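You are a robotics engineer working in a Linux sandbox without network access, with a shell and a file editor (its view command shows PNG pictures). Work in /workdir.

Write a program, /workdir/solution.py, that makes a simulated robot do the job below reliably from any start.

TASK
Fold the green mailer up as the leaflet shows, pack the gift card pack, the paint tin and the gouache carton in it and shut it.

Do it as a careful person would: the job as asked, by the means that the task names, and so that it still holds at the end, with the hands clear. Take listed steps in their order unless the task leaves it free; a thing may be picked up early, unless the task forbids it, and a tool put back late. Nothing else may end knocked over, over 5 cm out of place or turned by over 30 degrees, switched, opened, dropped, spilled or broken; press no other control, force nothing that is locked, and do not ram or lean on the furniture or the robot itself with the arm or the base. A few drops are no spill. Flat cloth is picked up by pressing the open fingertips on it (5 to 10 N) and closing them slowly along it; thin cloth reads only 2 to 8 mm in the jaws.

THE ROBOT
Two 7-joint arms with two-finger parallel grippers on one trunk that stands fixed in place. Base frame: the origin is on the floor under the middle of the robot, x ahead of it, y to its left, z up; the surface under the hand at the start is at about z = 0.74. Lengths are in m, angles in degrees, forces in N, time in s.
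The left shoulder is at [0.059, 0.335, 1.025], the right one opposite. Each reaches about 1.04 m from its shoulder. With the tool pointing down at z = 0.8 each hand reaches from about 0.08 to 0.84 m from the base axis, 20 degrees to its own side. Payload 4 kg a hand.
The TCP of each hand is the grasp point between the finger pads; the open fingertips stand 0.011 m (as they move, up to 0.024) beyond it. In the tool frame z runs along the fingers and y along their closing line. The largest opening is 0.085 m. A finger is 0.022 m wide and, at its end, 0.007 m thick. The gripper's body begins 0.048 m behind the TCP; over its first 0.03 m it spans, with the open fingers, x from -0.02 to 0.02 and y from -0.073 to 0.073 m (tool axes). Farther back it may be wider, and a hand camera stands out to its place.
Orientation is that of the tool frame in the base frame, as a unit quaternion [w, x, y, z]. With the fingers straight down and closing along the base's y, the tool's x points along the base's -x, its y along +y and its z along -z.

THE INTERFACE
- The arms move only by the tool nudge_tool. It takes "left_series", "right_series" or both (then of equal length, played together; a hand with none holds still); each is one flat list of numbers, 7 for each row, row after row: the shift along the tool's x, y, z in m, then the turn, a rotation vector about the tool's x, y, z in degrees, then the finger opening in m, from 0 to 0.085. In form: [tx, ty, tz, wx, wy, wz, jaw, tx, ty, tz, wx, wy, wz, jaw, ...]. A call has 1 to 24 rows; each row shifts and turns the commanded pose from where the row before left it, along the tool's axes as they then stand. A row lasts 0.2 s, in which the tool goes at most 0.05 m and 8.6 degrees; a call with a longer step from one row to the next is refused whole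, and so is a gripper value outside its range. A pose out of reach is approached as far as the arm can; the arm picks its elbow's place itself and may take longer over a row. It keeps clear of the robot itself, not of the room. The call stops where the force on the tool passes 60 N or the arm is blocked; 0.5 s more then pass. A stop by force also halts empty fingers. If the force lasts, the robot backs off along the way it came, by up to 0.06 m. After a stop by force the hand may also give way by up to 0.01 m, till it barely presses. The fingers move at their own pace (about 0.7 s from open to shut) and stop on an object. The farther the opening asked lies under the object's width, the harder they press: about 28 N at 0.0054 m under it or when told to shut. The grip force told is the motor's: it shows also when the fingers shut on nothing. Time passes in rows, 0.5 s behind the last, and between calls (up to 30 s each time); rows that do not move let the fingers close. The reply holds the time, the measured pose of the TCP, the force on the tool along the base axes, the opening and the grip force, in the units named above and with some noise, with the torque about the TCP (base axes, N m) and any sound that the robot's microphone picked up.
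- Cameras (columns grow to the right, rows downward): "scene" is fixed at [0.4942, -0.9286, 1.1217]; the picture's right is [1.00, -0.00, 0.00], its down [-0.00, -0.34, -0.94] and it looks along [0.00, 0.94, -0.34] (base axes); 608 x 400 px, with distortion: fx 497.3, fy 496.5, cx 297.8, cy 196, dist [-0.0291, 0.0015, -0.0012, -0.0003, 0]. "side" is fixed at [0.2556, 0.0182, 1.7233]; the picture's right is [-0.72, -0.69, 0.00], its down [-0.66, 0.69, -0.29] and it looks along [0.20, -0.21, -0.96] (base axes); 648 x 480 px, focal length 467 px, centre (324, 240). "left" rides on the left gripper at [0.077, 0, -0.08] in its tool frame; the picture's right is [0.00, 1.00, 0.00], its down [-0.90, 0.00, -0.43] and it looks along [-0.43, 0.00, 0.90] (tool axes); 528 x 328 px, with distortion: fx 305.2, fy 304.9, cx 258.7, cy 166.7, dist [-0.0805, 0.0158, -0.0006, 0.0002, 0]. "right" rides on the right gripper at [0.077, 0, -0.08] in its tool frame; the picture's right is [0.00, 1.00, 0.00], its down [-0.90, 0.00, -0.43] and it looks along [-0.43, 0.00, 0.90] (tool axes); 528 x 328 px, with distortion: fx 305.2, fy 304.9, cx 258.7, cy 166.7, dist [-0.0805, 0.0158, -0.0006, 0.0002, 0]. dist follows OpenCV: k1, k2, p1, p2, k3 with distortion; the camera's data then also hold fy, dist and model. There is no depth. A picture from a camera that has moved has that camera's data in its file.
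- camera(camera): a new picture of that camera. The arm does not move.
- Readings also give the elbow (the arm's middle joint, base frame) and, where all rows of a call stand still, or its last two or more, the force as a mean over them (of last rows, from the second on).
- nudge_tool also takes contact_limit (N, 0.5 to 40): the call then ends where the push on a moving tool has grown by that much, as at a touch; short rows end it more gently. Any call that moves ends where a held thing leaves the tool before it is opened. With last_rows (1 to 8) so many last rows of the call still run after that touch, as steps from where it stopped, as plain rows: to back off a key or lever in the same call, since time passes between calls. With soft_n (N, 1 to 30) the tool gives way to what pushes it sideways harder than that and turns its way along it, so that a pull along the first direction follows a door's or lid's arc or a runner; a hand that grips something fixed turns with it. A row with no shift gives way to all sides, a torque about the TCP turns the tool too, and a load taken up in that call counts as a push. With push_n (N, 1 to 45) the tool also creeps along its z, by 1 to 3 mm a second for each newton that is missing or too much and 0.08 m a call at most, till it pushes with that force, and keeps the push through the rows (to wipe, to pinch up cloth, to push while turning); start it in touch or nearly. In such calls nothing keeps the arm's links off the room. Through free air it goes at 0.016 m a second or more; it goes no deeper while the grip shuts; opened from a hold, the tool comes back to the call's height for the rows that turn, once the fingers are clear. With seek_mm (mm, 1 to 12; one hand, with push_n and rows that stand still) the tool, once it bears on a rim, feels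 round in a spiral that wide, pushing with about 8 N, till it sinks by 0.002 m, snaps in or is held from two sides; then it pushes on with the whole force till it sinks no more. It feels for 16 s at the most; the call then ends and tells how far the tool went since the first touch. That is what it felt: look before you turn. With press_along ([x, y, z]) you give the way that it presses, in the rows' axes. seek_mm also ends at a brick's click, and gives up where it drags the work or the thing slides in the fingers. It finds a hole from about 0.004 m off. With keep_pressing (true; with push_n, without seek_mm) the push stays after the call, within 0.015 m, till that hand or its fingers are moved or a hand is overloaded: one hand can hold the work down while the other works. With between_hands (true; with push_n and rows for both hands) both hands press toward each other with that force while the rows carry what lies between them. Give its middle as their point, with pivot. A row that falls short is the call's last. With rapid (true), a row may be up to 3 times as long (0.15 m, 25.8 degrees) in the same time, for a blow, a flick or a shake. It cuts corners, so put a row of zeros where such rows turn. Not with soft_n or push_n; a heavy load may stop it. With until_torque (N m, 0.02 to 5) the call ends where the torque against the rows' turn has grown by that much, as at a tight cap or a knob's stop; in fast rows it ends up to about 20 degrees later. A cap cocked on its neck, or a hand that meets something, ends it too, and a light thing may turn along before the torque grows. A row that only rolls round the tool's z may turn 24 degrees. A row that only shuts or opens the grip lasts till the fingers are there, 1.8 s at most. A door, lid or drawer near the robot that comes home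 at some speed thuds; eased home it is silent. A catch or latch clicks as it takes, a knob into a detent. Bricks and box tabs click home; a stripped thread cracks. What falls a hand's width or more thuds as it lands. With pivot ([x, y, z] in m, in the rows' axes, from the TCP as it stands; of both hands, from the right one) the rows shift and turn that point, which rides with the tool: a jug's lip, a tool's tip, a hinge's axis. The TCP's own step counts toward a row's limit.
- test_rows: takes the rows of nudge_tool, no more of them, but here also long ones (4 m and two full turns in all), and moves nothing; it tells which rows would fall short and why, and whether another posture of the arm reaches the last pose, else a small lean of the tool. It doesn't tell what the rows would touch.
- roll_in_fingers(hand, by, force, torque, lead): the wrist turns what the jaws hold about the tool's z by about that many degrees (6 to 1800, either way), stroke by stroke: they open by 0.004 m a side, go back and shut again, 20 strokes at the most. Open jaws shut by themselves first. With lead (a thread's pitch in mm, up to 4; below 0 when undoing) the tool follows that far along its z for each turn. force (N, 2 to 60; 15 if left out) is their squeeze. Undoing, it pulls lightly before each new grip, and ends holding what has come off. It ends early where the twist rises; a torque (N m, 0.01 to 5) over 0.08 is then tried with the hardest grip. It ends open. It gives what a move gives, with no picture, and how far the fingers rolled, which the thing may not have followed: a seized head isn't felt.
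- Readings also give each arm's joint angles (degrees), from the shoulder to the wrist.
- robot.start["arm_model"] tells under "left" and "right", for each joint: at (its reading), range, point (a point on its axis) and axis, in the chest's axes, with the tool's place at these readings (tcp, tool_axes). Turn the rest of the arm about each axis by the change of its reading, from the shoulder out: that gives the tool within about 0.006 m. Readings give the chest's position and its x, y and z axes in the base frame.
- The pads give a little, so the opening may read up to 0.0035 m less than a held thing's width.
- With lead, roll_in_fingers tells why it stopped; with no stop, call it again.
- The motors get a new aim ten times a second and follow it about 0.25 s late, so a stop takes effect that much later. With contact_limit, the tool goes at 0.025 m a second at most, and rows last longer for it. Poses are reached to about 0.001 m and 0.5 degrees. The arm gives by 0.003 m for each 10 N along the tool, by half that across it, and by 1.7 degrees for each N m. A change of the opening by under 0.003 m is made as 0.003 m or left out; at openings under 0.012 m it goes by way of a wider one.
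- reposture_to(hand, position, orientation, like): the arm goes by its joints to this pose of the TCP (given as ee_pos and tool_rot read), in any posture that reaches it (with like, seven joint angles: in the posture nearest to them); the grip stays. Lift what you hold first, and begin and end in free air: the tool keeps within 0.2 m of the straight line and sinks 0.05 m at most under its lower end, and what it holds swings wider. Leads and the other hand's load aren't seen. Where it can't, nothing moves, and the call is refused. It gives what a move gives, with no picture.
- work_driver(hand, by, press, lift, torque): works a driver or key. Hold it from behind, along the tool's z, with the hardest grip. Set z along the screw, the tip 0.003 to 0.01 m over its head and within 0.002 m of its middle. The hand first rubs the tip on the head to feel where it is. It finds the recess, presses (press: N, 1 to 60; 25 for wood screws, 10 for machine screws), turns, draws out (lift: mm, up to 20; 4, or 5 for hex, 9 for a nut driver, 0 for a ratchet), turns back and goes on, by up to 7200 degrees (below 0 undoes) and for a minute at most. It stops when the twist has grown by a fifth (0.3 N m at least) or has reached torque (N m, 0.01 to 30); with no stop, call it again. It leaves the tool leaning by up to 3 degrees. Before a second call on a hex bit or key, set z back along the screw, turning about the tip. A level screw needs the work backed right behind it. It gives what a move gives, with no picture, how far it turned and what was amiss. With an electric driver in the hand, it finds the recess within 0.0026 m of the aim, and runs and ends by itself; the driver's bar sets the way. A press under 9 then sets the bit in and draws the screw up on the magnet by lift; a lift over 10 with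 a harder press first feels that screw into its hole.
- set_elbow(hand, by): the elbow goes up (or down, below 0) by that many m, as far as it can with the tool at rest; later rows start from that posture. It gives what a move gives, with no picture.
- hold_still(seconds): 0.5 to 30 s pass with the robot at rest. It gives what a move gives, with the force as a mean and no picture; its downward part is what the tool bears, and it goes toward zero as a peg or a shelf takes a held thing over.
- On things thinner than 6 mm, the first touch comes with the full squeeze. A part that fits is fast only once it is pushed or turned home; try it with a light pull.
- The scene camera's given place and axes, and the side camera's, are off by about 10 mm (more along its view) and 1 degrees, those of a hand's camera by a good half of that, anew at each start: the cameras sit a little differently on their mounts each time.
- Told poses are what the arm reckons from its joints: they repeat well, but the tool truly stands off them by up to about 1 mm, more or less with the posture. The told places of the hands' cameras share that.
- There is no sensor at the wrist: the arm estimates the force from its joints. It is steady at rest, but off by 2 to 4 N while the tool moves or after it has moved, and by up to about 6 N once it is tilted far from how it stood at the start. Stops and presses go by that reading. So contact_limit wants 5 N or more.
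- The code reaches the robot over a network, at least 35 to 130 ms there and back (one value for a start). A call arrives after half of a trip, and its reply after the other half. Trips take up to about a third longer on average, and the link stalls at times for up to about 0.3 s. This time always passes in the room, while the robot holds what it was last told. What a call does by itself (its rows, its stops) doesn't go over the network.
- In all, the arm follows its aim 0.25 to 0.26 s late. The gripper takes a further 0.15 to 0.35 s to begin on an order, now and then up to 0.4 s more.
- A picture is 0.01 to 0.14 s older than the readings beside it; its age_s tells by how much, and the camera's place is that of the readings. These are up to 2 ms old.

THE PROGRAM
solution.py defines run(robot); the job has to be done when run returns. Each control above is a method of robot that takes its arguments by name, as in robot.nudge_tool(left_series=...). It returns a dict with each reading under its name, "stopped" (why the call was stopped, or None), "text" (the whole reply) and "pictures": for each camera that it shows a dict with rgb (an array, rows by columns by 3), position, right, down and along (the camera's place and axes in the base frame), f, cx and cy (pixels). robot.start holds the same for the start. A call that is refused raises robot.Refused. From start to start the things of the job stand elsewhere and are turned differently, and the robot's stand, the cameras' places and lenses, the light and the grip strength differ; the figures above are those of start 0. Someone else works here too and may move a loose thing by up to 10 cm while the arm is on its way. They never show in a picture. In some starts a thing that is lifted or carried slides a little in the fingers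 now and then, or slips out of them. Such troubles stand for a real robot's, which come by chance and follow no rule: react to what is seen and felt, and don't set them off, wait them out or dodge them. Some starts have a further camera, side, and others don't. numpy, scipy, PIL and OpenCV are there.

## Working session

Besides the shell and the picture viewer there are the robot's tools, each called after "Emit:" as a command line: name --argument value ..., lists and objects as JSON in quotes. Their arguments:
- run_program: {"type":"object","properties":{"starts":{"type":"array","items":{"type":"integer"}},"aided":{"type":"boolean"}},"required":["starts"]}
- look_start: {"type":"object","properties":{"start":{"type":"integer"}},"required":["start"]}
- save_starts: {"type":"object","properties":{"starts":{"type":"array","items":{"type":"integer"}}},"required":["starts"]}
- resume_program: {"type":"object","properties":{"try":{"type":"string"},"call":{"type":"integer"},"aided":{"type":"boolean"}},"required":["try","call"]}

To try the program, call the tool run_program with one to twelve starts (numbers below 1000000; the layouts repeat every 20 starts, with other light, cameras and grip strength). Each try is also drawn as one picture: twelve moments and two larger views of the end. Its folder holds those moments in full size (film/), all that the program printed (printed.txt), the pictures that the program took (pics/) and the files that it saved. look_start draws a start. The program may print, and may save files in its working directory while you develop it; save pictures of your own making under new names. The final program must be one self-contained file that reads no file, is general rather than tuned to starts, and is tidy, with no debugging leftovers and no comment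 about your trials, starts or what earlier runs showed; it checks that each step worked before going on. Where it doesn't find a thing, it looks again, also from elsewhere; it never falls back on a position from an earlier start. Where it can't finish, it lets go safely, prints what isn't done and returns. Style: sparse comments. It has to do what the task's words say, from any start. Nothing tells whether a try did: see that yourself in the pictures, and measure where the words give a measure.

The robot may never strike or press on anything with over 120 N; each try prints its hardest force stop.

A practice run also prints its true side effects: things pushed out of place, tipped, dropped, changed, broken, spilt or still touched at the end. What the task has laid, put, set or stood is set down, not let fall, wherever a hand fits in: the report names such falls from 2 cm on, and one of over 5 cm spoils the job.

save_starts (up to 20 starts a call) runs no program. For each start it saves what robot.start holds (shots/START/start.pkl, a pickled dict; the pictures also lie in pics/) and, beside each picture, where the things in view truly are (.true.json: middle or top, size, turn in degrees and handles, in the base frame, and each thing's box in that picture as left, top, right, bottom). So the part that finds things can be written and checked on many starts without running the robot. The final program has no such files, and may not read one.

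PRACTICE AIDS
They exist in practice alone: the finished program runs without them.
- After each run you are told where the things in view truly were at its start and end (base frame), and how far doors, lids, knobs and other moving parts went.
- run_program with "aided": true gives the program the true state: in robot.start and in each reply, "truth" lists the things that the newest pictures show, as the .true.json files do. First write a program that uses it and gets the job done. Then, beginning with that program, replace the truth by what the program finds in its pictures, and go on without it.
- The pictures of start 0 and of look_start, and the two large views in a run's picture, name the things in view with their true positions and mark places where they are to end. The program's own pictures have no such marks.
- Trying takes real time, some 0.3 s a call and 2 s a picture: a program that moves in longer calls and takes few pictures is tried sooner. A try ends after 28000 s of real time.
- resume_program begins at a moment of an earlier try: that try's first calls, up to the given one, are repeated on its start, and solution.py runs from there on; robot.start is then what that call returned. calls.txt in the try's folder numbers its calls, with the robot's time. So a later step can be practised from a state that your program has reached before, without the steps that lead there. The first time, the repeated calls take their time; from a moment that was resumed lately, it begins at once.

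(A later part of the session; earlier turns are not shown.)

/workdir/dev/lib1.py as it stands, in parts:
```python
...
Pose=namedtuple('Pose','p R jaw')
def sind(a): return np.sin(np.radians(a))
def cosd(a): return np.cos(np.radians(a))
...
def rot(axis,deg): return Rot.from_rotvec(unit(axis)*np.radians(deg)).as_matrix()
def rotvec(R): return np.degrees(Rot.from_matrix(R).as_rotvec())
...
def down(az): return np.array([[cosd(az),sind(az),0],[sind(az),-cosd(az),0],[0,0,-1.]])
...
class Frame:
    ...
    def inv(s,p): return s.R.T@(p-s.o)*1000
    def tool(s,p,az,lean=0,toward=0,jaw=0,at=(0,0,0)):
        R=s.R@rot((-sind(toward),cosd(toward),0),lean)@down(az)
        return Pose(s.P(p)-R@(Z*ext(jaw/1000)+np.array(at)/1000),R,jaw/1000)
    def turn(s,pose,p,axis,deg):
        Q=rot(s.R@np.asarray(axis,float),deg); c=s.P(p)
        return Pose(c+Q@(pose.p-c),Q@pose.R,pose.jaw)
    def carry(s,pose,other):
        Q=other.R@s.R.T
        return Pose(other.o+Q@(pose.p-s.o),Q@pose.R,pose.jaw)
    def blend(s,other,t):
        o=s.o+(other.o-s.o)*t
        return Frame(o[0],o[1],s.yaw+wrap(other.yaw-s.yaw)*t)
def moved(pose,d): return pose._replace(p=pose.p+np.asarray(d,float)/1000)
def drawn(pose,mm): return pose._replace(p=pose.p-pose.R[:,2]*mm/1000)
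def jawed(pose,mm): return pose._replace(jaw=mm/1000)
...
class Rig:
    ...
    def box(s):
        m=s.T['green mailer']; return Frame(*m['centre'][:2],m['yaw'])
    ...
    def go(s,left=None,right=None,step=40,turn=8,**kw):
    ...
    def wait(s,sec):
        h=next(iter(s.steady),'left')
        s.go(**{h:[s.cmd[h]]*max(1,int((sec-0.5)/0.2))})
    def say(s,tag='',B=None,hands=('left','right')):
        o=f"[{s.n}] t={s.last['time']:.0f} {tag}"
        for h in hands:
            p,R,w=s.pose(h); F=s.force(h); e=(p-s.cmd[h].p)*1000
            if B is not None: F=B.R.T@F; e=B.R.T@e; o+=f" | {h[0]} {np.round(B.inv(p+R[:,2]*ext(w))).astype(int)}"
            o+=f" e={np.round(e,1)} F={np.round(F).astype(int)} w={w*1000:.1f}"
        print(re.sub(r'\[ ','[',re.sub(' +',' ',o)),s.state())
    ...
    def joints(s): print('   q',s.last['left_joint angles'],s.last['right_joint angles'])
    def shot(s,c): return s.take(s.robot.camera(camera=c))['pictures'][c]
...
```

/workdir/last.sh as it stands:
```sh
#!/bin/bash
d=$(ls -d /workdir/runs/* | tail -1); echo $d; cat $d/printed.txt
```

Emit:
run_program --starts '[4]' --aided true

```text
start 4: the program ran to its end; ended at 86 s after 49 calls; force stops 0; side effects: mailer is still touched; picture: runs/017_start4/film.png
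truly, at the start (base frame, m): green mailer middle [0.453, -0.18, 0.741], turned -98.0 degrees; gift card pack middle [0.484, 0.228, 0.752], turned -92.0 degrees; green mailer inside top [0.457, -0.181, 0.743], turned -98.0 degrees; paint tin middle [0.394, 0.227, 0.752], turned -87.0 degrees; gouache carton middle [0.567, 0.228, 0.753], turned -88.0 degrees; green mailer back wall middle [0.538, -0.192, 0.741], turned to -0.0 degrees (shut 90.0, open 0.0); green mailer left back ear middle [0.551, -0.084, 0.741], turned to 0.0 degrees (shut 90.0, open 0.0); goods tray middle [0.479, 0.228, 0.745], turned -90.0 degrees; green mailer left outer wall middle [0.469, -0.061, 0.741], turned to -0.0 degrees (shut 90.0, open 0.0); green mailer lid middle [0.621, -0.203, 0.741], turned to -0.0 degrees (shut 90.0, open 0.0); green mailer left lid wing middle [0.635, -0.104, 0.741], turned to 0.0 degrees (shut 90.0, open 0.0); green mailer left wall top middle [0.474, -0.027, 0.741], turned to 0.0 degrees (shut 90.0, open 0.0); green mailer right back ear middle [0.522, -0.299, 0.741], turned to 0.0 degrees (shut 90.0, open 0.0); green mailer front wall middle [0.369, -0.169, 0.741], turned to 0.0 degrees (shut 90.0, open 0.0); green mailer left inner wall middle [0.479, 0.007, 0.741], turned to 0.0 degrees (shut 90.0, open 0.0); green mailer left front ear middle [0.385, -0.061, 0.741], turned to -0.0 degrees (shut 90.0, open 0.0)
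truly, at the end (base frame, m): green mailer middle [0.386, -0.199, 0.741], turned -91.0 degrees; gift card pack middle [0.484, 0.228, 0.752], turned -92.0 degrees; green mailer inside top [0.39, -0.199, 0.743], turned -91.0 degrees; paint tin middle [0.394, 0.227, 0.752], turned -87.0 degrees; gouache carton middle [0.567, 0.228, 0.753], turned -88.0 degrees; green mailer front wall middle [0.301, -0.197, 0.742], turned to 0.0 degrees (shut 90.0, open 0.0); green mailer right outer wall middle [0.384, -0.319, 0.742], turned to 0.0 degrees (shut 90.0, open 0.0); green mailer left front ear middle [0.304, -0.089, 0.742], turned to 0.0 degrees (shut 90.0, open 0.0); green mailer right back ear middle [0.469, -0.309, 0.742], turned to 0.0 degrees (shut 90.0, open 0.0); green mailer back wall middle [0.472, -0.2, 0.741], turned to 0.0 degrees (shut 90.0, open 0.0); green mailer right wall top middle [0.384, -0.354, 0.742], turned to -0.0 degrees (shut 90.0, open 0.0); green mailer right front ear middle [0.301, -0.306, 0.742], turned to 0.0 degrees (shut 90.0, open 0.0); green mailer left outer wall middle [0.388, -0.079, 0.741], turned to -0.0 degrees (shut 90.0, open 0.0); green mailer right inner wall middle [0.383, -0.388, 0.742], turned to -0.0 degrees (shut 90.0, open 0.0); green mailer left wall top middle [0.389, -0.044, 0.742], turned to 0.0 degrees (shut 90.0, open 0.0); green mailer right lid wing middle [0.554, -0.301, 0.742], turned to 0.0 degrees (shut 90.0, open 0.0)
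truly, parts that move: green mailer back wall turns from 90 (shut) to 0 (open) degrees: -0 at the start, -0 to -0 on the way, 0 at the end; green mailer left back ear turns from 90 (shut) to 0 (open) degrees: 0 at the start, 0 to 0 on the way, 0 at the end; green mailer left outer wall turns from 90 (shut) to 0 (open) degrees: -0 at the start, -0 to -0 on the way, -0 at the end; green mailer lid turns from 90 (shut) to 0 (open) degrees: -0 at the start, -0 to -0 on the way, 0 at the end; green mailer left lid wing turns from 90 (shut) to 0 (open) degrees: 0 at the start, 0 to 0 on the way, 0 at the end; green mailer left wall top turns from 90 (shut) to 0 (open) degrees: 0 at the start, 0 to 0 on the way, 0 at the end; green mailer right back ear turns from 90 (shut) to 0 (open) degrees: 0 at the start, 0 to 0 on the way, 0 at the end; green mailer front wall turns from 90 (shut) to 0 (open) degrees: 0 at the start, 0 to 0 on the way, 0 at the end
199, 0.741] -91 0 
[19] t=32 fork | l [-40 -67 35] e=[0. -0.3 -0.6] F=[2 1 0] w=20.0 | r [50 0 5] e=[-0.3 0. 8. ] F=[0 -2 20] w=0.0 [0.386, -0.199, 0.741] -91 0 
[20] t=34 pinch | l [-40 -67 35] e=[-0.2 -0.5 -0.2] F=[2 1 -1] w=0.0 | r [50 0 5] e=[-0.3 0. 8. ] F=[0 -2 20] w=0.0 [0.386, -0.199, 0.741] -91 0 
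[24] t=42 at 110 | l [-40 -42 35] e=[-0.5 -0.3 -0.1] F=[0 0 1] w=0.0 [0.386, -0.199, 0.741] -91 0 
[27] t=47 rest | l [-40 -70 33] e=[-0.4 -0.1 -0.7] F=[1 0 -1] w=49.7 [0.386, -0.199, 0.741] -91 0 
   NOTE 29 ["left hand out of reach, approached as far as the arm can: row 1 (row 1: the arm would meet the robot's body; short by 0.005 m and 4.0 degrees)"]
[31] t=56 at 50 | l [-40 -70 33] e=[-0. 0.1 0. ] F=[1 0 -2] w=0.0 [0.386, -0.199, 0.741] -91 0 
   NOTE 32 ["left hand out of reach, approached as far as the arm can: row 1 (row 1: the arm would meet the robot's body; short by 0.005 m and 4.0 degrees)"]
   NOTE 33 ["left hand out of reach, approached as far as the arm can: row 1 (row 1: the arm would meet the robot's body; short by 0.005 m and 4.0 degrees)"]
[34] t=59 rest | l [-40 -72 36] e=[-0. 0.1 0.1] F=[2 1 -2] w=49.7 [0.386, -0.199, 0.741] -91 0 
   NOTE 35 ["left hand out of reach, approached as far as the arm can: row 1 (row 1: the arm would meet the robot's body; short by 0.003 m and 4.0 degrees)"]
   NOTE 36 ["left hand out of reach, approached as far as the arm can: row 1 (row 1: the arm would meet the robot's body; short by 0.005 m and 4.0 degrees)"]
[38] t=68 at 35 | l [-40 -70 33] e=[0. 0. 0.1] F=[2 0 -2] w=0.0 [0.386, -0.199, 0.741] -91 0 
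   NOTE 39 ["left hand out of reach, approached as far as the arm can: row 1 (row 1: the arm would meet the robot's body; short by 0.008 m and 8.0 degrees)"]
   NOTE 40 ["left hand out of reach, approached as far as the arm can: row 1 (row 1: the arm would meet the robot's body; short by 0.005 m and 4.0 degrees)"]
[41] t=70 rest | l [-40 -72 36] e=[0. 0. -0.1] F=[2 0 -2] w=49.9 [0.386, -0.199, 0.741] -91 0 
   NOTE 42 ["left hand out of reach, approached as far as the arm can: row 1 (row 1: the arm would meet the robot's body; short by 0.004 m and 4.0 degrees)"]
   NOTE 43 ["left hand out of reach, approached as far as the arm can: row 1 (row 1: the arm would meet the robot's body; short by 0.003 m and 3.0 degrees)"]
[45] t=79 at 110 | l [-40 -70 33] e=[0. 0. 0.] F=[1 0 -2] w=0.0 [0.386, -0.199, 0.741] -91 0 
[48] t=84 rest | l [-41 -70 33] e=[-0.5 0. -0.2] F=[1 0 -1] w=49.9 [0.386, -0.199, 0.741] -91 0
```

```bash
cd /workdir; ./last.sh | cut -c1-220 | head -24
```

```text
/workdir/runs/017_start4
   q [43.3, 41.4, 2.8, 77.3, -12.0, 56.6, -72.0] [13.4, 21.1, 11.7, 115.9, -20.6, 43.5, -40.6]
[4] t=10 down | l [-85 -1 3] e=[-0.1 -0.6 2.5] F=[0 -1 6] w=0.0 | r [65 -10 4] e=[0.4 -0. 3.1] F=[0 0 6] w=0.0 [0.453, -0.18, 0.741] -98 0 
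[5] t=12 drag | l [-85 2 4] e=[-0.3 1.6 2.6] F=[0 3 4] w=0.0 | r [66 -7 4] e=[0.6 2.7 3.1] F=[-1 2 7] w=0.0 [0.387, -0.199, 0.741] -91 0 
[6] t=13 up | l [-85 -1 79] e=[-0.3 -0.7 -0.6] F=[1 1 -1] w=0.0 | r [65 -10 20] e=[0.3 0.1 0.3] F=[-1 0 0] w=0.0 [0.386, -0.199, 0.742] -91 0 
[8] t=15 held | l [-85 -12 80] e=[-0.9 -0.4 -0.3] F=[1 1 0] w=0.0 | r [50 0 5] e=[-0.3 -0.1 8. ] F=[0 -3 20] w=0.0 [0.386, -0.199, 0.741] -91 0 
[ 0.9395495  -0.0163999   0.34202014] [ 0.9998477  -0.01745241  0.        ]
   q [96.4, 42.3, 28.0, 95.5, 1.6, 40.4, -166.0] [6.0, 38.0, 4.5, 118.7, -23.9, 35.8, -27.5]
[11] t=22 low | l [-39 -97 1] e=[1.3 -4.3 1.8] F=[1 -5 4] w=51.3 | r [50 0 5] e=[-0.3 -0.1 8. ] F=[0 -2 20] w=0.0 [0.386, -0.199, 0.741] -91 0 
[12] t=23 in | l [-39 -96 0] e=[0.9 -8.1 1.6] F=[-1 -9 6] w=52.0 | r [50 0 5] e=[-0.3 -0.1 8. ] F=[0 -2 20] w=0.0 [0.386, -0.199, 0.741] -91 0 
[13] t=24 8 | l [-40 -96 3] e=[0.4 -8.8 -4.9] F=[2 -9 -9] w=52.0 | r [50 0 5] e=[-0.3 -0.1 8. ] F=[0 -2 20] w=0.0 [0.386, -0.199, 0.741] -91 0 
[14] t=26 20 | l [-40 -85 20] e=[0.1 -0.4 -0.2] F=[1 0 -1] w=49.9 | r [50 0 5] e=[-0.3 0. 8. ] F=[0 -2 20] w=0.0 [0.386, -0.199, 0.741] -91 0 
[15] t=27 35 | l [-40 -77 35] e=[-0.3 -0.6 -0.2] F=[1 -1 -1] w=49.9 | r [50 0 5] e=[-0.3 0. 8. ] F=[0 -2 20] w=0.0 [0.386, -0.199, 0.741] -91 0 
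[16] t=29 50 | l [-40 -66 47] e=[-0. -0.9 -0.2] F=[1 0 -1] w=49.9 | r [50 0 5] e=[-0.3 0. 8. ] F=[0 -2 20] w=0.0 [0.386, -0.199, 0.741] -91 0 
[17] t=31 70 | l [-40 -47 58] e=[0. -0.8 -0.2] F=[1 0 -1] w=49.9 | r [50 0 5] e=[-0.3 0. 8. ] F=[0 -2 20] w=0.0 [0.386, -0.199, 0.741] -91 0 
[19] t=32 fork | l [-40 -67 35] e=[0. -0.3 -0.6] F=[2 1 0] w=20.0 | r [50 0 5] e=[-0.3 0. 8. ] F=[0 -2 20] w=0.0 [0.386, -0.199, 0.741] -91 0 
[20] t=34 pinch | l [-40 -67 35] e=[-0.2 -0.5 -0.2] F=[2 1 -1] w=0.0 | r [50 0 5] e=[-0.3 0. 8. ] F=[0 -2 20] w=0.0 [0.386, -0.199, 0.741] -91 0 
[24] t=42 at 110 | l [-40 -42 35] e=[-0.5 -0.3 -0.1] F=[0 0 1] w=0.0 [0.386, -0.199, 0.741] -91 0 
[27] t=47 rest | l [-40 -70 33] e=[-0.4 -0.1 -0.7] F=[1 0 -1] w=49.7 [0.386, -0.199, 0.741] -91 0 
   NOTE 29 ["left hand out of reach, approached as far as the arm can: row 1 (row 1: the arm would meet the robot's body; short by 0.005 m and 4.0 degrees)"]
[31] t=56 at 50 | l [-40 -70 33] e=[-0. 0.1 0. ] F=[1 0 -2] w=0.0 [0.386, -0.199, 0.741] -91 0 
   NOTE 32 ["left hand out of reach, approached as far as the arm can: row 1 (row 1: the arm would meet the robot's body; short by 0.005 m and 4.0 degrees)"]
   NOTE 33 ["left hand out of reach, approached as far as the arm can: row 1 (row 1: the arm would meet the robot's body; short by 0.005 m and 4.0 degrees)"]
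[34] t=59 rest | l [-40 -72 36] e=[-0. 0.1 0.1] F=[2 1 -2] w=49.7 [0.386, -0.199, 0.741] -91 0 
```

```bash
cd /workdir; cat > dev/e6.py <<'EOF'
def run(robot):
    g=Rig(robot)
    B=Frame(0.31,-0.21,-90)
    g.go(left=B.tool((-70,0,150),135,10,180),right=B.tool((50,0,150),45,15,45)); g.go(right=B.tool((50,0,20),45,15,45)); g.joints()
    def test(h,poses):
        cur=g.cmd[h]; rows=[]
        for q in poses:
            rows+=[*(cur.R.T@(q.p-cur.p)),*rotvec(cur.R.T@q.R),q.jaw]; cur=q
        return robot.test_rows(**{h+'_series':[float(x) for x in rows]})['text']
    for x in (0.19,0.22,0.25):
      for y in (-0.14,-0.08):
        for side in (0,20):
          for az in (90,):
            out=[]
            for lean in (0,10,15,20,25,30):
                R=rot(Y,-lean)@rot(X,-side)@down(az)
                q=Pose(np.array([x+0.02,y,0.76]),R,0.05)
                t=test('left',[moved(q,(0,0,60)),q])
                out.append(t[:90].replace('\n',' '))
                if 'short' in t: break
            print(x,y,side,az,lean,out[-1])
    print(t)
EOF
cat dev/lib1.py dev/e6.py > solution.py
```

```text
(no output)
```

Emit:
run_program --starts '[4]'

```text
start 4: the program ran to its end; ended at 12 s after 63 calls; force stops 0; side effects: none; picture: runs/018_start4/film.png
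truly, at the start (base frame, m): green mailer middle [0.453, -0.18, 0.741], turned -98.0 degrees; gift card pack middle [0.484, 0.228, 0.752], turned -92.0 degrees; green mailer inside top [0.457, -0.181, 0.743], turned -98.0 degrees; paint tin middle [0.394, 0.227, 0.752], turned -87.0 degrees; gouache carton middle [0.567, 0.228, 0.753], turned -88.0 degrees; green mailer back wall middle [0.538, -0.192, 0.741], turned to -0.0 degrees (shut 90.0, open 0.0); green mailer left back ear middle [0.551, -0.084, 0.741], turned to 0.0 degrees (shut 90.0, open 0.0); goods tray middle [0.479, 0.228, 0.745], turned -90.0 degrees; green mailer left outer wall middle [0.469, -0.061, 0.741], turned to -0.0 degrees (shut 90.0, open 0.0); green mailer lid middle [0.621, -0.203, 0.741], turned to -0.0 degrees (shut 90.0, open 0.0); green mailer left lid wing middle [0.635, -0.104, 0.741], turned to 0.0 degrees (shut 90.0, open 0.0); green mailer left wall top middle [0.474, -0.027, 0.741], turned to 0.0 degrees (shut 90.0, open 0.0); green mailer right back ear middle [0.522, -0.299, 0.741], turned to 0.0 degrees (shut 90.0, open 0.0); green mailer front wall middle [0.369, -0.169, 0.741], turned to 0.0 degrees (shut 90.0, open 0.0); green mailer left inner wall middle [0.479, 0.007, 0.741], turned to 0.0 degrees (shut 90.0, open 0.0); green mailer left front ear middle [0.385, -0.061, 0.741], turned to -0.0 degrees (shut 90.0, open 0.0)
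truly, at the end (base frame, m): green mailer middle [0.453, -0.18, 0.741], turned -98.0 degrees; gift card pack middle [0.484, 0.228, 0.752], turned -92.0 degrees; green mailer inside top [0.457, -0.181, 0.743], turned -98.0 degrees; paint tin middle [0.394, 0.227, 0.752], turned -87.0 degrees; gouache carton middle [0.567, 0.228, 0.753], turned -88.0 degrees; green mailer right front ear middle [0.355, -0.276, 0.741], turned to -0.0 degrees (shut 90.0, open 0.0); green mailer front wall middle [0.369, -0.169, 0.741], turned to 0.0 degrees (shut 90.0, open 0.0); green mailer right outer wall middle [0.437, -0.299, 0.741], turned to -0.0 degrees (shut 90.0, open 0.0); green mailer right wall top middle [0.432, -0.334, 0.741], turned to 0.0 degrees (shut 90.0, open 0.0); green mailer right inner wall middle [0.427, -0.368, 0.741], turned to 0.0 degrees (shut 90.0, open 0.0); green mailer left front ear middle [0.385, -0.061, 0.741], turned to -0.0 degrees (shut 90.0, open 0.0); green mailer right back ear middle [0.522, -0.299, 0.741], turned to 0.0 degrees (shut 90.0, open 0.0); green mailer back wall middle [0.538, -0.192, 0.741], turned to -0.0 degrees (shut 90.0, open 0.0); green mailer left outer wall middle [0.469, -0.061, 0.741], turned to -0.0 degrees (shut 90.0, open 0.0); green mailer left wall top middle [0.474, -0.027, 0.741], turned to 0.0 degrees (shut 90.0, open 0.0); green mailer left inner wall middle [0.479, 0.007, 0.741], turned to 0.0 degrees (shut 90.0, open 0.0)
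truly, parts that move: green mailer back wall turns from 90 (shut) to 0 (open) degrees: -0 at the start, -0 to -0 on the way, -0 at the end; green mailer left back ear turns from 90 (shut) to 0 (open) degrees: 0 at the start, 0 to 0 on the way, 0 at the end; green mailer left outer wall turns from 90 (shut) to 0 (open) degrees: -0 at the start, -0 to -0 on the way, -0 at the end; green mailer lid turns from 90 (shut) to 0 (open) degrees: -0 at the start, -0 to -0 on the way, -0 at the end; green mailer left lid wing turns from 90 (shut) to 0 (open) degrees: 0 at the start, 0 to 0 on the way, 0 at the end; green mailer left wall top turns from 90 (shut) to 0 (open) degrees: 0 at the start, 0 to 0 on the way, 0 at the end; green mailer right back ear turns from 90 (shut) to 0 (open) degrees: 0 at the start, 0 to 0 on the way, 0 at the end; green mailer front wall turns from 90 (shut) to 0 (open) degrees: 0 at the start, 0 to 0 on the way, 0 at the end
   q [58.1, 30.8, -0.9, 91.4, -6.0, 49.3, -100.4] [1.8, 31.7, 0.8, 131.6, -23.5, 29.4, -24.3]
0.19 -0.14 0 90 20 left hand would fall short: row 1, 2 (row 1: the arm would meet the robot's body; short by
0.19 -0.14 20 90 25 left hand would fall short: row 1, 2 (row 1: the arm would meet the robot's body; short by
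0.19 -0.08 0 90 20 left hand would fall short: row 1, 2 (row 1: the arm would meet the robot's body; short by
0.19 -0.08 20 90 30 every row is in reach
0.22 -0.14 0 90 20 left hand would fall short: row 2 (row 2: the arm would meet the robot's body; short by 0.
0.22 -0.14 20 90 25 left hand would fall short: row 1, 2 (row 1: the arm would meet the robot's body; short by
0.22 -0.08 0 90 20 left hand would fall short: row 2 (row 2: the arm would meet the robot's body; short by 0.
0.22 -0.08 20 90 30 every row is in reach
0.25 -0.14 0 90 25 left hand would fall short: row 1, 2 (row 1: the arm would meet the robot's body; short by
0.25 -0.14 20 90 30 every row is in reach
0.25 -0.08 0 90 25 left hand would fall short: row 1, 2 (row 1: the arm would meet the robot's body; short by
0.25 -0.08 20 90 30 every row is in reach
every row is in reach
```

```bash
cd /workdir; cat > dev/e5.py <<'EOF'
HZ=1.35
def run(robot):
    g=Rig(robot); B=g.box(); EDGE=0.265; over=16
    G=Frame(EDGE+0.117-over/1000,-0.21,-90)
    L=lambda F,z:F.tool((-85,0,z),90+45,10,180); R=lambda F,z:F.tool((55,0,z),45,12,20)
    g.go(left=L(B,120),right=R(B,120))
    g.go(left=L(B,15),right=R(B,15))
    g.go(left=L(B,0.5),right=R(B,0.5),step=5); g.say('down',B)
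    for k in range(3):
        B=g.box(); way=[B.blend(G,t) for t in np.linspace(0,1,9 if k==0 else 2)]
        l,r=g.cmd['left'],g.cmd['right']
        g.go(left=[B.carry(l,F) for F in way],right=[B.carry(r,F) for F in way],step=12); g.say('drag',G)
    g.go(left=moved(g.cmd['left'],(0,0,80)),right=moved(g.cmd['right'],(0,0,-4))); g.steady={'right'}; g.say('up',G)
    B=g.box()
    def H(a,r=63,dip=11,jaw=70,lean=15,gap=0):
        return B.tool((-45,-54-r*cosd(a)-gap,HZ+r*sind(a)),180,lean,-90,jaw,(0,-jaw/2,-dip))
    g.go(left=drawn(H(0,gap=3),80)); g.joints(); g.go(left=drawn(H(0,gap=3),20)); g.go(left=H(0,gap=3),step=6); g.say('low',B)
    g.go(left=H(0,gap=-1.5),step=2); g.say('in',B)
    for a in (8,20,35,50,75):
        g.go(left=H(a,gap=-1.5),step=4); g.say(a,B,('left',))
    g.shot('scene')
    P=lambda a,jaw,r=36:B.turn(B.tool((-45,-54,HZ+r),180,0,0,jaw),(0,-54,HZ),X,90-a)
    g.go(left=[H(75,gap=-1.5,dip=25),H(75,gap=-1.5,dip=25,jaw=40),H(75,gap=-1.5,dip=25,jaw=14)],step=4); g.say('fork',B)
    g.go(left=[P(75,0)]); g.say('pinch',B); g.shot('scene')
    g.steady={'left'}
    g.go(right=moved(g.cmd['right'],(0,-60,150)))
    g.go(left=[P(a,0) for a in (82,90,97)]); g.say('97',B)
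    B1=Frame(0.41,-0.2,-150); l=g.cmd['left']
    g.go(left=[moved(B.carry(l,B.blend(B1,t)),(0,0,0.5)) for t in np.linspace(0,1,12)]); g.say('carried',B1); g.joints()
    l=g.cmd['left']; B=B1
    g.go(left=[B.turn(l,(-131,0,0),Y,-a) for a in (4,8,12)]); g.say('rolled',B); g.shot('scene')
    print({k:np.round(B.inv(np.array(t['centre']))) for k,t in g.fresh.items() if 'now' in t})
EOF
cat dev/lib1.py dev/e5.py > solution.py
```

```text
(no output)
```

Emit:
run_program --starts '[4]' --aided true

```text
start 4: the program ran to its end; ended at 42 s after 26 calls; force stops 0; side effects: mailer front is still touched; picture: runs/019_start4/film.png
truly, at the start (base frame, m): green mailer middle [0.453, -0.18, 0.741], turned -98.0 degrees; gift card pack middle [0.484, 0.228, 0.752], turned -92.0 degrees; green mailer inside top [0.457, -0.181, 0.743], turned -98.0 degrees; paint tin middle [0.394, 0.227, 0.752], turned -87.0 degrees; gouache carton middle [0.567, 0.228, 0.753], turned -88.0 degrees; green mailer back wall middle [0.538, -0.192, 0.741], turned to -0.0 degrees (shut 90.0, open 0.0); green mailer left back ear middle [0.551, -0.084, 0.741], turned to 0.0 degrees (shut 90.0, open 0.0); goods tray middle [0.479, 0.228, 0.745], turned -90.0 degrees; green mailer left outer wall middle [0.469, -0.061, 0.741], turned to -0.0 degrees (shut 90.0, open 0.0); green mailer lid middle [0.621, -0.203, 0.741], turned to -0.0 degrees (shut 90.0, open 0.0); green mailer left lid wing middle [0.635, -0.104, 0.741], turned to 0.0 degrees (shut 90.0, open 0.0); green mailer left wall top middle [0.474, -0.027, 0.741], turned to 0.0 degrees (shut 90.0, open 0.0); green mailer right back ear middle [0.522, -0.299, 0.741], turned to 0.0 degrees (shut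 90.0, open 0.0); green mailer front wall middle [0.369, -0.169, 0.741], turned to 0.0 degrees (shut 90.0, open 0.0); green mailer left inner wall middle [0.479, 0.007, 0.741], turned to 0.0 degrees (shut 90.0, open 0.0); green mailer left front ear middle [0.385, -0.061, 0.741], turned to -0.0 degrees (shut 90.0, open 0.0)
truly, at the end (base frame, m): green mailer middle [0.415, -0.198, 0.768], turned -150.0 degrees; gift card pack middle [0.484, 0.228, 0.752], turned -92.0 degrees; green mailer inside top [0.418, -0.201, 0.769], turned -150.0 degrees; paint tin middle [0.394, 0.227, 0.752], turned -87.0 degrees; gouache carton middle [0.567, 0.228, 0.753], turned -88.0 degrees; green mailer front wall middle [0.395, -0.151, 0.798], turned to 96.3 degrees (shut 90.0, open 0.0); green mailer left front ear middle [0.488, -0.098, 0.776], turned to -0.1 degrees (shut 90.0, open 0.0); green mailer left outer wall middle [0.518, -0.139, 0.746], turned to 2.6 degrees (shut 90.0, open 0.0); green mailer right back ear middle [0.365, -0.324, 0.789], turned to 0.0 degrees (shut 90.0, open 0.0); green mailer left wall top middle [0.548, -0.122, 0.742], turned to 6.2 degrees (shut 90.0, open 0.0); green mailer right wall top middle [0.284, -0.273, 0.798], turned to 0.0 degrees (shut 90.0, open 0.0); green mailer right outer wall middle [0.313, -0.256, 0.791], turned to 0.0 degrees (shut 90.0, open 0.0); green mailer right lid wing middle [0.414, -0.394, 0.787], turned to 0.0 degrees (shut 90.0, open 0.0); green mailer right inner wall middle [0.254, -0.29, 0.804], turned to 0.0 degrees (shut 90.0, open 0.0); green mailer back wall middle [0.458, -0.272, 0.768], turned to -0.3 degrees (shut 90.0, open 0.0); green mailer right front ear middle [0.303, -0.204, 0.818], turned to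 0.0 degrees (shut 90.0, open 0.0)
truly, parts that move: green mailer back wall turns from 90 (shut) to 0 (open) degrees: -0 at the start, -0.3 to -0 on the way, -0.3 at the end; green mailer left back ear turns from 90 (shut) to 0 (open) degrees: 0 at the start, 0 to 0.4 on the way, 0.4 at the end; green mailer left outer wall turns from 90 (shut) to 0 (open) degrees: -0 at the start, -0 to 2.6 on the way, 2.6 at the end; green mailer lid turns from 90 (shut) to 0 (open) degrees: -0 at the start, -0 to -0 on the way, -0 at the end; green mailer left lid wing turns from 90 (shut) to 0 (open) degrees: 0 at the start, 0 to 0 on the way, 0 at the end; green mailer left wall top turns from 90 (shut) to 0 (open) degrees: 0 at the start, 0 to 6.2 on the way, 6.2 at the end; green mailer right back ear turns from 90 (shut) to 0 (open) degrees: 0 at the start, 0 to 0 on the way, 0 at the end; green mailer front wall turns from 90 (shut) to 0 (open) degrees: 0 at the start, 0 to 96.8 on the way, 96.3 at the end
 2.6 3. ] F=[0 3 5] w=0.0 | r [58 -10 4] e=[0.6 3.4 3.8] F=[0 3 9] w=0.0 [0.366, -0.21, 0.741] -90 0 
[8] t=17 up | l [-83 -17 81] e=[-0.4 -0.6 0.1] F=[0 0 0] w=0.0 | r [58 -10 4] e=[0.6 3.3 7.6] F=[0 1 20] w=0.0 [0.366, -0.21, 0.741] -90 0 
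   q [95.2, 43.4, 30.6, 92.2, -8.4, 44.1, -157.1] [-1.4, 33.9, -0.9, 131.1, -30.2, 21.4, -14.6]
[11] t=22 low | l [-46 -84 0] e=[-0.7 -0.5 0.4] F=[1 0 -1] w=70.4 | r [58 -10 4] e=[0.6 3.3 7.6] F=[0 1 20] w=0.0 [0.366, -0.21, 0.741] -90 0 
[12] t=23 in | l [-45 -80 0] e=[-0.2 -1.2 -0.3] F=[0 -2 0] w=70.8 | r [58 -10 4] e=[0.6 3.3 7.6] F=[0 1 20] w=0.0 [0.366, -0.21, 0.741] -90 0 
[13] t=24 8 | l [-46 -79 8] e=[-0.7 -1.1 -0.9] F=[1 -2 -3] w=70.8 [0.366, -0.21, 0.741] -90 0 fw=7
[14] t=25 20 | l [-46 -78 20] e=[-0.7 -2.4 -1.2] F=[0 -6 -4] w=71.3 [0.367, -0.21, 0.741] -91 0 fw=15
[15] t=27 35 | l [-47 -70 35] e=[-1.8 -2.7 -1.7] F=[-1 -5 -3] w=71.3 [0.368, -0.209, 0.741] -91 0 fw=29
[16] t=28 50 | l [-46 -60 48] e=[-0.7 -3. -0.2] F=[-1 -6 -1] w=71.3 [0.368, -0.209, 0.741] -91 0 fw=46
[17] t=30 75 | l [-45 -33 61] e=[0.1 -0.9 -0.3] F=[0 -4 -1] w=70.8 [0.368, -0.209, 0.741] -92 0 fw=73
[19] t=33 fork | l [-46 -56 39] e=[-0.6 0. -0.8] F=[1 -1 -2] w=14.7 | r [57 -10 4] e=[0.1 3.9 7.6] F=[-1 2 20] w=0.0 [0.368, -0.209, 0.741] -92 0 fw=73
[20] t=35 pinch | l [-45 -61 36] e=[0.3 1.9 0.3] F=[3 3 -1] w=3.2 | r [57 -10 4] e=[0.1 3.7 7.6] F=[-1 2 20] w=0.0 [0.368, -0.209, 0.741] -91 0 fw=74
[23] t=37 97 | l [-46 -50 38] e=[-0.4 -0.6 0.8] F=[0 -1 5] w=2.8 | r [117 -14 147] e=[0.2 -0. 0.6] F=[-1 1 0] w=0.0 [0.366, -0.207, 0.742] -90 0 fw=96
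[24] t=40 carried | l [-45 -50 38] e=[-0.3 -0.3 0.4] F=[0 0 3] w=2.8 | r [114 81 147] e=[0.1 0.2 0.5] F=[-1 -1 0] w=0.0 [0.413, -0.199, 0.742] -150 0 fw=97
   q [54.6, 56.7, 5.2, 61.1, -3.3, 69.2, -80.3] [-2.8, 13.4, 10.2, 121.3, -15.5, 53.2, -20.9]
[25] t=42 rolled | l [-55 -49 56] e=[0.3 0. 1. ] F=[1 1 3] w=2.8 | r [114 81 147] e=[0.2 0.2 0.5] F=[-1 -1 0] w=0.0 [0.415, -0.198, 0.768] -150 11 fw=96 low=3 lwt=6
{'front wall': array([-12., -50.,  58.]), 'left front ear': array([-119.,  -49.,   36.]), 'left outer wall': array([-124.,    1.,    6.]), 'right back ear': array([101.,  85.,  49.]), 'left wall top': array([-159.,    1.,    2.]), 'right wall top': array([146.,   0.,  58.]), 'right outer wall': array([112.,  -0.,  51.]), 'right lid wing': array([ 94., 170.,  47.]), 'right inner wall': array([180.,  -0.,  64.]), 'back wall': array([-6., 86., 28.]), 'right front ear': array([ 95., -50.,  78.])}
```

```bash
cd /workdir; ./last.sh | cut -c1-220 | head -14
```

```text
/workdir/runs/019_start4
[4] t=10 down | l [-85 0 3] e=[-0.3 -0.1 2.9] F=[1 -1 7] w=0.0 | r [55 0 5] e=[-0.2 0.3 4.1] F=[1 -1 8] w=0.0 [0.453, -0.18, 0.741] -98 0 
[5] t=14 drag | l [-85 3 4] e=[-0.3 2.5 3.1] F=[-1 3 5] w=0.0 | r [55 3 4] e=[-0.1 3.2 4. ] F=[0 4 10] w=0.0 [0.379, -0.208, 0.741] -91 0 
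[6] t=15 drag | l [-83 -12 4] e=[-0.3 2.6 3.1] F=[1 3 6] w=0.0 | r [58 -8 4] e=[0.4 3.7 3.9] F=[-1 5 11] w=0.0 [0.368, -0.21, 0.741] -90 0 
[7] t=16 drag | l [-83 -14 3] e=[-0.3 2.6 3. ] F=[0 3 5] w=0.0 | r [58 -10 4] e=[0.6 3.4 3.8] F=[0 3 9] w=0.0 [0.366, -0.21, 0.741] -90 0 
[8] t=17 up | l [-83 -17 81] e=[-0.4 -0.6 0.1] F=[0 0 0] w=0.0 | r [58 -10 4] e=[0.6 3.3 7.6] F=[0 1 20] w=0.0 [0.366, -0.21, 0.741] -90 0 
   q [95.2, 43.4, 30.6, 92.2, -8.4, 44.1, -157.1] [-1.4, 33.9, -0.9, 131.1, -30.2, 21.4, -14.6]
[11] t=22 low | l [-46 -84 0] e=[-0.7 -0.5 0.4] F=[1 0 -1] w=70.4 | r [58 -10 4] e=[0.6 3.3 7.6] F=[0 1 20] w=0.0 [0.366, -0.21, 0.741] -90 0 
[12] t=23 in | l [-45 -80 0] e=[-0.2 -1.2 -0.3] F=[0 -2 0] w=70.8 | r [58 -10 4] e=[0.6 3.3 7.6] F=[0 1 20] w=0.0 [0.366, -0.21, 0.741] -90 0 
[13] t=24 8 | l [-46 -79 8] e=[-0.7 -1.1 -0.9] F=[1 -2 -3] w=70.8 [0.366, -0.21, 0.741] -90 0 fw=7
[14] t=25 20 | l [-46 -78 20] e=[-0.7 -2.4 -1.2] F=[0 -6 -4] w=71.3 [0.367, -0.21, 0.741] -91 0 fw=15
[15] t=27 35 | l [-47 -70 35] e=[-1.8 -2.7 -1.7] F=[-1 -5 -3] w=71.3 [0.368, -0.209, 0.741] -91 0 fw=29
[16] t=28 50 | l [-46 -60 48] e=[-0.7 -3. -0.2] F=[-1 -6 -1] w=71.3 [0.368, -0.209, 0.741] -91 0 fw=46
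[17] t=30 75 | l [-45 -33 61] e=[0.1 -0.9 -0.3] F=[0 -4 -1] w=70.8 [0.368, -0.209, 0.741] -92 0 fw=73
```

```bash
cd /workdir; cat > dev/e7.py <<'EOF'
HZ=1.35
def run(robot):
    g=Rig(robot); B=Frame(0.413,-0.199,-150)
    g.cmd['left']=jawed(g.cmd['left'],0); g.steady={'left'}
    lr=g.cmd['left']; l=B.turn(lr,(-131,0,0),Y,12)
    A=lambda a:B.turn(l,(0,-54,HZ),X,97-a)
    K=lambda r,a,lean=50,u=35:B.tool((u,54+r*cosd(a),HZ+r*sind(a)),180,lean,90,0)
    g.go(right=B.tool((35,310,120),180,50,90)); g.joints()
    g.go(right=[B.tool((35,300,13),180,50,90),K(216,3)],step=15); g.say('under',B); g.shot('scene')
    g.go(right=[K(212,8),K(210,14)],step=8); g.say('14',B,('right',))
    g.go(left=[B.turn(lr,(-131,0,0),Y,a) for a in (4,8,12)],right=[K(208,18),K(206,22),K(204,26)]); g.say('26',B)
    for r,a in ((195,40),(185,50),(150,58),(110,62),(75,68),(52,72)):
        g.go(right=K(r,a,u=35 if r>140 else 20),step=12); g.say((r,a),B,('right',))
    g.shot('scene')
    for a,lean,fa in ((85,45,97),(100,40,97),(115,35,88),(130,30,75),(140,30,72),(150,30,72),(157,30,72)):
        g.go(right=K(50,a,lean,0),left=A(fa),step=6,turn=4); g.say(a,B)
    g.wait(6); g.shot('scene'); g.say('dwelt',B)
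    g.go(right=[K(52,a,lean,0) for a,lean in ((140,30),(120,35),(100,40),(80,45),(60,55))],step=10); g.say('rest',B); g.shot('scene')
EOF
cat dev/lib1.py dev/e7.py > solution.py
```

```text
(no output)
```

Emit:
resume_program --try "runs/019_start4" --call 26 --aided true

```text
start 4: the program ran to its end; ended at 77 s after 24 calls; force stops 0; side effects: mailer front is still touched; picture: runs/020_start4/film.png
truly, at the start (base frame, m): green mailer middle [0.453, -0.18, 0.741], turned -98.0 degrees; gift card pack middle [0.484, 0.228, 0.752], turned -92.0 degrees; green mailer inside top [0.457, -0.181, 0.743], turned -98.0 degrees; paint tin middle [0.394, 0.227, 0.752], turned -87.0 degrees; gouache carton middle [0.567, 0.228, 0.753], turned -88.0 degrees; green mailer back wall middle [0.538, -0.192, 0.741], turned to -0.0 degrees (shut 90.0, open 0.0); green mailer left back ear middle [0.551, -0.084, 0.741], turned to 0.0 degrees (shut 90.0, open 0.0); goods tray middle [0.479, 0.228, 0.745], turned -90.0 degrees; green mailer left outer wall middle [0.469, -0.061, 0.741], turned to -0.0 degrees (shut 90.0, open 0.0); green mailer lid middle [0.621, -0.203, 0.741], turned to -0.0 degrees (shut 90.0, open 0.0); green mailer left lid wing middle [0.635, -0.104, 0.741], turned to 0.0 degrees (shut 90.0, open 0.0); green mailer left wall top middle [0.474, -0.027, 0.741], turned to 0.0 degrees (shut 90.0, open 0.0); green mailer right back ear middle [0.522, -0.299, 0.741], turned to 0.0 degrees (shut 90.0, open 0.0); green mailer front wall middle [0.369, -0.169, 0.741], turned to 0.0 degrees (shut 90.0, open 0.0); green mailer left inner wall middle [0.479, 0.007, 0.741], turned to 0.0 degrees (shut 90.0, open 0.0); green mailer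 left front ear middle [0.385, -0.061, 0.741], turned to -0.0 degrees (shut 90.0, open 0.0)
truly, at the end (base frame, m): green mailer middle [0.412, -0.2, 0.742], turned -150.0 degrees; gift card pack middle [0.484, 0.228, 0.752], turned -92.0 degrees; green mailer inside top [0.414, -0.203, 0.743], turned -150.0 degrees; paint tin middle [0.394, 0.227, 0.752], turned -87.0 degrees; gouache carton middle [0.567, 0.228, 0.753], turned -88.0 degrees; green mailer front wall middle [0.38, -0.144, 0.771], turned to 71.5 degrees (shut 90.0, open 0.0); green mailer back wall middle [0.454, -0.274, 0.742], turned to -0.0 degrees (shut 90.0, open 0.0); green mailer left front ear middle [0.474, -0.09, 0.77], turned to -1.0 degrees (shut 90.0, open 0.0); green mailer lid middle [0.496, -0.346, 0.742], turned to 0.2 degrees (shut 90.0, open 0.0); green mailer left outer wall middle [0.516, -0.14, 0.742], turned to 0.6 degrees (shut 90.0, open 0.0); green mailer left back ear middle [0.548, -0.218, 0.742], turned to 1.3 degrees (shut 90.0, open 0.0); green mailer right back ear middle [0.359, -0.327, 0.742], turned to 0.1 degrees (shut 90.0, open 0.0); green mailer left lid wing middle [0.583, -0.297, 0.742], turned to 1.3 degrees (shut 90.0, open 0.0); green mailer right lid wing middle [0.409, -0.397, 0.742], turned to 0.0 degrees (shut 90.0, open 0.0); green mailer left wall top middle [0.546, -0.122, 0.742], turned to 1.2 degrees (shut 90.0, open 0.0); green mailer right front ear middle [0.286, -0.199, 0.77], turned to 0.0 degrees (shut 90.0, open 0.0)
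truly, parts that move: green mailer back wall turns from 90 (shut) to 0 (open) degrees: -0 at the start, -1 to 0.1 on the way, -0 at the end; green mailer left back ear turns from 90 (shut) to 0 (open) degrees: 0 at the start, 0 to 1.4 on the way, 1.3 at the end; green mailer left outer wall turns from 90 (shut) to 0 (open) degrees: -0 at the start, -0 to 2.7 on the way, 0.6 at the end; green mailer lid turns from 90 (shut) to 0 (open) degrees: -0 at the start, -1.1 to 0.2 on the way, 0.2 at the end; green mailer left lid wing turns from 90 (shut) to 0 (open) degrees: 0 at the start, 0 to 1.3 on the way, 1.3 at the end; green mailer left wall top turns from 90 (shut) to 0 (open) degrees: 0 at the start, 0 to 6.2 on the way, 1.2 at the end; green mailer right back ear turns from 90 (shut) to 0 (open) degrees: 0 at the start, 0 to 0.1 on the way, 0.1 at the end; green mailer front wall turns from 90 (shut) to 0 (open) degrees: 0 at the start, 0 to 96.8 on the way, 71.5 at the end
8, 0.767] -150 11 bw=-1 fw=96 lbe=1 lfe=-1 liw=2 low=3 lwt=6 l=-1
[5] t=52 26 | l [-41 -50 38] e=[0.1 0.2 0. ] F=[0 1 2] w=2.8 | r [36 237 91] e=[0.7 0. 0.2] F=[-1 1 -4] w=0.0 [0.412, -0.2, 0.742] -150 0 fw=96 lbe=1 lfe=-1 liw=1 lwt=1
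[6] t=53 (195, 40) | r [36 203 127] e=[0.5 -0.4 0.1] F=[0 2 -3] w=0.0 [0.412, -0.2, 0.741] -150 0 fw=96 lbe=1 lfe=-1 liw=1 lwt=1
[7] t=54 (185, 50) | r [36 172 144] e=[1. -0.5 0.6] F=[-1 -1 -2] w=0.0 [0.412, -0.2, 0.741] -150 0 fw=96 lbe=1 lfe=-1 liw=1 lwt=1
[8] t=56 (150, 58) | r [36 133 129] e=[0.6 -0.9 0.5] F=[1 -2 -3] w=0.0 [0.412, -0.2, 0.741] -150 0 fw=96 lbe=1 lfe=-1 liw=1 lwt=1
[9] t=57 (110, 62) | r [21 105 99] e=[0.7 -1. 0.6] F=[-2 -2 -1] w=0.0 [0.412, -0.2, 0.741] -150 0 fw=96 lbe=1 lfe=-1 liw=1 lwt=1
[10] t=59 (75, 68) | r [21 82 72] e=[0.5 -0.5 0.7] F=[-1 0 0] w=0.0 [0.412, -0.2, 0.741] -150 0 fw=96 lbe=1 lfe=-1 llw=1 lwt=1
[11] t=60 (52, 72) | r [21 69 51] e=[1.1 -0.9 0.5] F=[-1 0 -2] w=0.0 [0.412, -0.2, 0.741] -150 0 fw=96 lbe=1 lfe=-1 lwt=1
[13] t=61 85 | l [-41 -50 38] e=[0.4 0.3 0. ] F=[0 1 3] w=2.8 | r [0 57 52] e=[0.4 -0.9 0.4] F=[0 -2 -3] w=0.0 [0.412, -0.2, 0.741] -150 0 fw=96 lbe=1 lfe=-1 llw=1 lwt=1
[14] t=62 100 | l [-41 -50 38] e=[0.4 0.3 0. ] F=[0 1 3] w=2.8 | r [0 45 51] e=[0.4 -0.7 0.6] F=[0 -1 -1] w=0.0 [0.412, -0.2, 0.741] -150 0 fw=96 lbe=1 lfe=-1 llw=1 lwt=1
[15] t=64 115 | l [-42 -56 38] e=[0.1 0.3 0.1] F=[0 1 4] w=2.8 | r [1 33 48] e=[0.7 -0.2 1.2] F=[0 0 -1] w=0.0 [0.412, -0.2, 0.741] -150 0 fw=88 lbe=1 lfe=-1 liw=1 lwt=1
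[16] t=65 130 | l [-41 -64 36] e=[0.7 0.1 -0.1] F=[0 2 2] w=2.8 | r [1 21 40] e=[0.7 -0.5 0.7] F=[-1 0 0] w=0.0 [0.412, -0.2, 0.742] -150 0 fw=74 lbe=1 lfe=-1 lwt=1
[17] t=66 140 | l [-41 -66 36] e=[0.5 0.2 0.2] F=[2 1 4] w=2.8 | r [1 15 34] e=[0.6 -0.2 0.4] F=[-2 -2 -1] w=0.0 [0.412, -0.2, 0.742] -150 0 fw=71 lbe=1 lfe=-1 lwt=1
[18] t=67 150 | l [-41 -66 36] e=[0.5 0.1 0.2] F=[2 1 4] w=2.8 | r [1 11 27] e=[1.1 -0. 0.3] F=[0 0 -1] w=0.0 [0.412, -0.2, 0.742] -150 0 fw=71 lbe=1 lfe=-1 lwt=1
[19] t=68 157 | l [-41 -66 36] e=[0.5 0. 0.2] F=[2 1 4] w=2.8 | r [1 7 22] e=[1.1 -1.1 0.9] F=[0 0 0] w=0.0 [0.412, -0.2, 0.742] -150 0 fw=71 lbe=1 lfe=-1 lwt=1
[22] t=74 dwelt | l [-41 -66 36] e=[0.5 0. 0.2] F=[1 1 4] w=3.2 | r [1 7 22] e=[1. -0.8 0.9] F=[0 0 0] w=0.0 [0.412, -0.2, 0.742] -150 0 fw=71 lbe=1 lfe=-1 lwt=1
[23] t=77 rest | l [-41 -66 36] e=[0.5 0. 0.2] F=[2 1 4] w=3.2 | r [0 80 47] e=[0.5 -0. 0.8] F=[0 -1 -2] w=0.0 [0.412, -0.2, 0.742] -150 0 fw=72 lbe=1 lfe=-1 llw=1 lwt=1
```

```bash
cd /workdir; ./last.sh | cut -c1-220 | head -14
```

```text
/workdir/runs/020_start4
   q [45.4, 57.9, -0.4, 56.3, -9.3, 75.4, -71.8] [-37.6, 74.3, -24.2, 30.2, -6.3, 117.5, 49.9]
   NOTE 2 ['right hand out of reach, approached as far as the arm can: row 1 (row 1: joint 6 at its end (1 is at the shoulder); short by 0.014 m and 1.0 degrees)']
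[2] t=47 under | l [-52 -50 55] e=[0. 0. 0.] F=[1 2 3] w=3.2 | r [36 311 120] e=[0. 0. 0.] F=[0 -1 -1] w=0.0 [0.415, -0.197, 0.768] -150 11 fw=96 lbe=1 liw=2 low=3 lwt=6
[4] t=51 14 | r [35 257 52] e=[-0.1 -0.6 -0.2] F=[0 -2 -2] w=0.0 [0.416, -0.198, 0.767] -150 11 bw=-1 fw=96 lbe=1 lfe=-1 liw=2 low=3 lwt=6 l=-1
[5] t=52 26 | l [-41 -50 38] e=[0.1 0.2 0. ] F=[0 1 2] w=2.8 | r [36 237 91] e=[0.7 0. 0.2] F=[-1 1 -4] w=0.0 [0.412, -0.2, 0.742] -150 0 fw=96 lbe=1 lfe=-1 liw=1 lwt=1
[6] t=53 (195, 40) | r [36 203 127] e=[0.5 -0.4 0.1] F=[0 2 -3] w=0.0 [0.412, -0.2, 0.741] -150 0 fw=96 lbe=1 lfe=-1 liw=1 lwt=1
[7] t=54 (185, 50) | r [36 172 144] e=[1. -0.5 0.6] F=[-1 -1 -2] w=0.0 [0.412, -0.2, 0.741] -150 0 fw=96 lbe=1 lfe=-1 liw=1 lwt=1
[8] t=56 (150, 58) | r [36 133 129] e=[0.6 -0.9 0.5] F=[1 -2 -3] w=0.0 [0.412, -0.2, 0.741] -150 0 fw=96 lbe=1 lfe=-1 liw=1 lwt=1
[9] t=57 (110, 62) | r [21 105 99] e=[0.7 -1. 0.6] F=[-2 -2 -1] w=0.0 [0.412, -0.2, 0.741] -150 0 fw=96 lbe=1 lfe=-1 liw=1 lwt=1
[10] t=59 (75, 68) | r [21 82 72] e=[0.5 -0.5 0.7] F=[-1 0 0] w=0.0 [0.412, -0.2, 0.741] -150 0 fw=96 lbe=1 lfe=-1 llw=1 lwt=1
[11] t=60 (52, 72) | r [21 69 51] e=[1.1 -0.9 0.5] F=[-1 0 -2] w=0.0 [0.412, -0.2, 0.741] -150 0 fw=96 lbe=1 lfe=-1 lwt=1
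[13] t=61 85 | l [-41 -50 38] e=[0.4 0.3 0. ] F=[0 1 3] w=2.8 | r [0 57 52] e=[0.4 -0.9 0.4] F=[0 -2 -3] w=0.0 [0.412, -0.2, 0.741] -150 0 fw=96 lbe=1 lfe=-1 llw=1 lwt=1
[14] t=62 100 | l [-41 -50 38] e=[0.4 0.3 0. ] F=[0 1 3] w=2.8 | r [0 45 51] e=[0.4 -0.7 0.6] F=[0 -1 -1] w=0.0 [0.412, -0.2, 0.741] -150 0 fw=96 lbe=1 lfe=-1 llw=1 lwt=1
```

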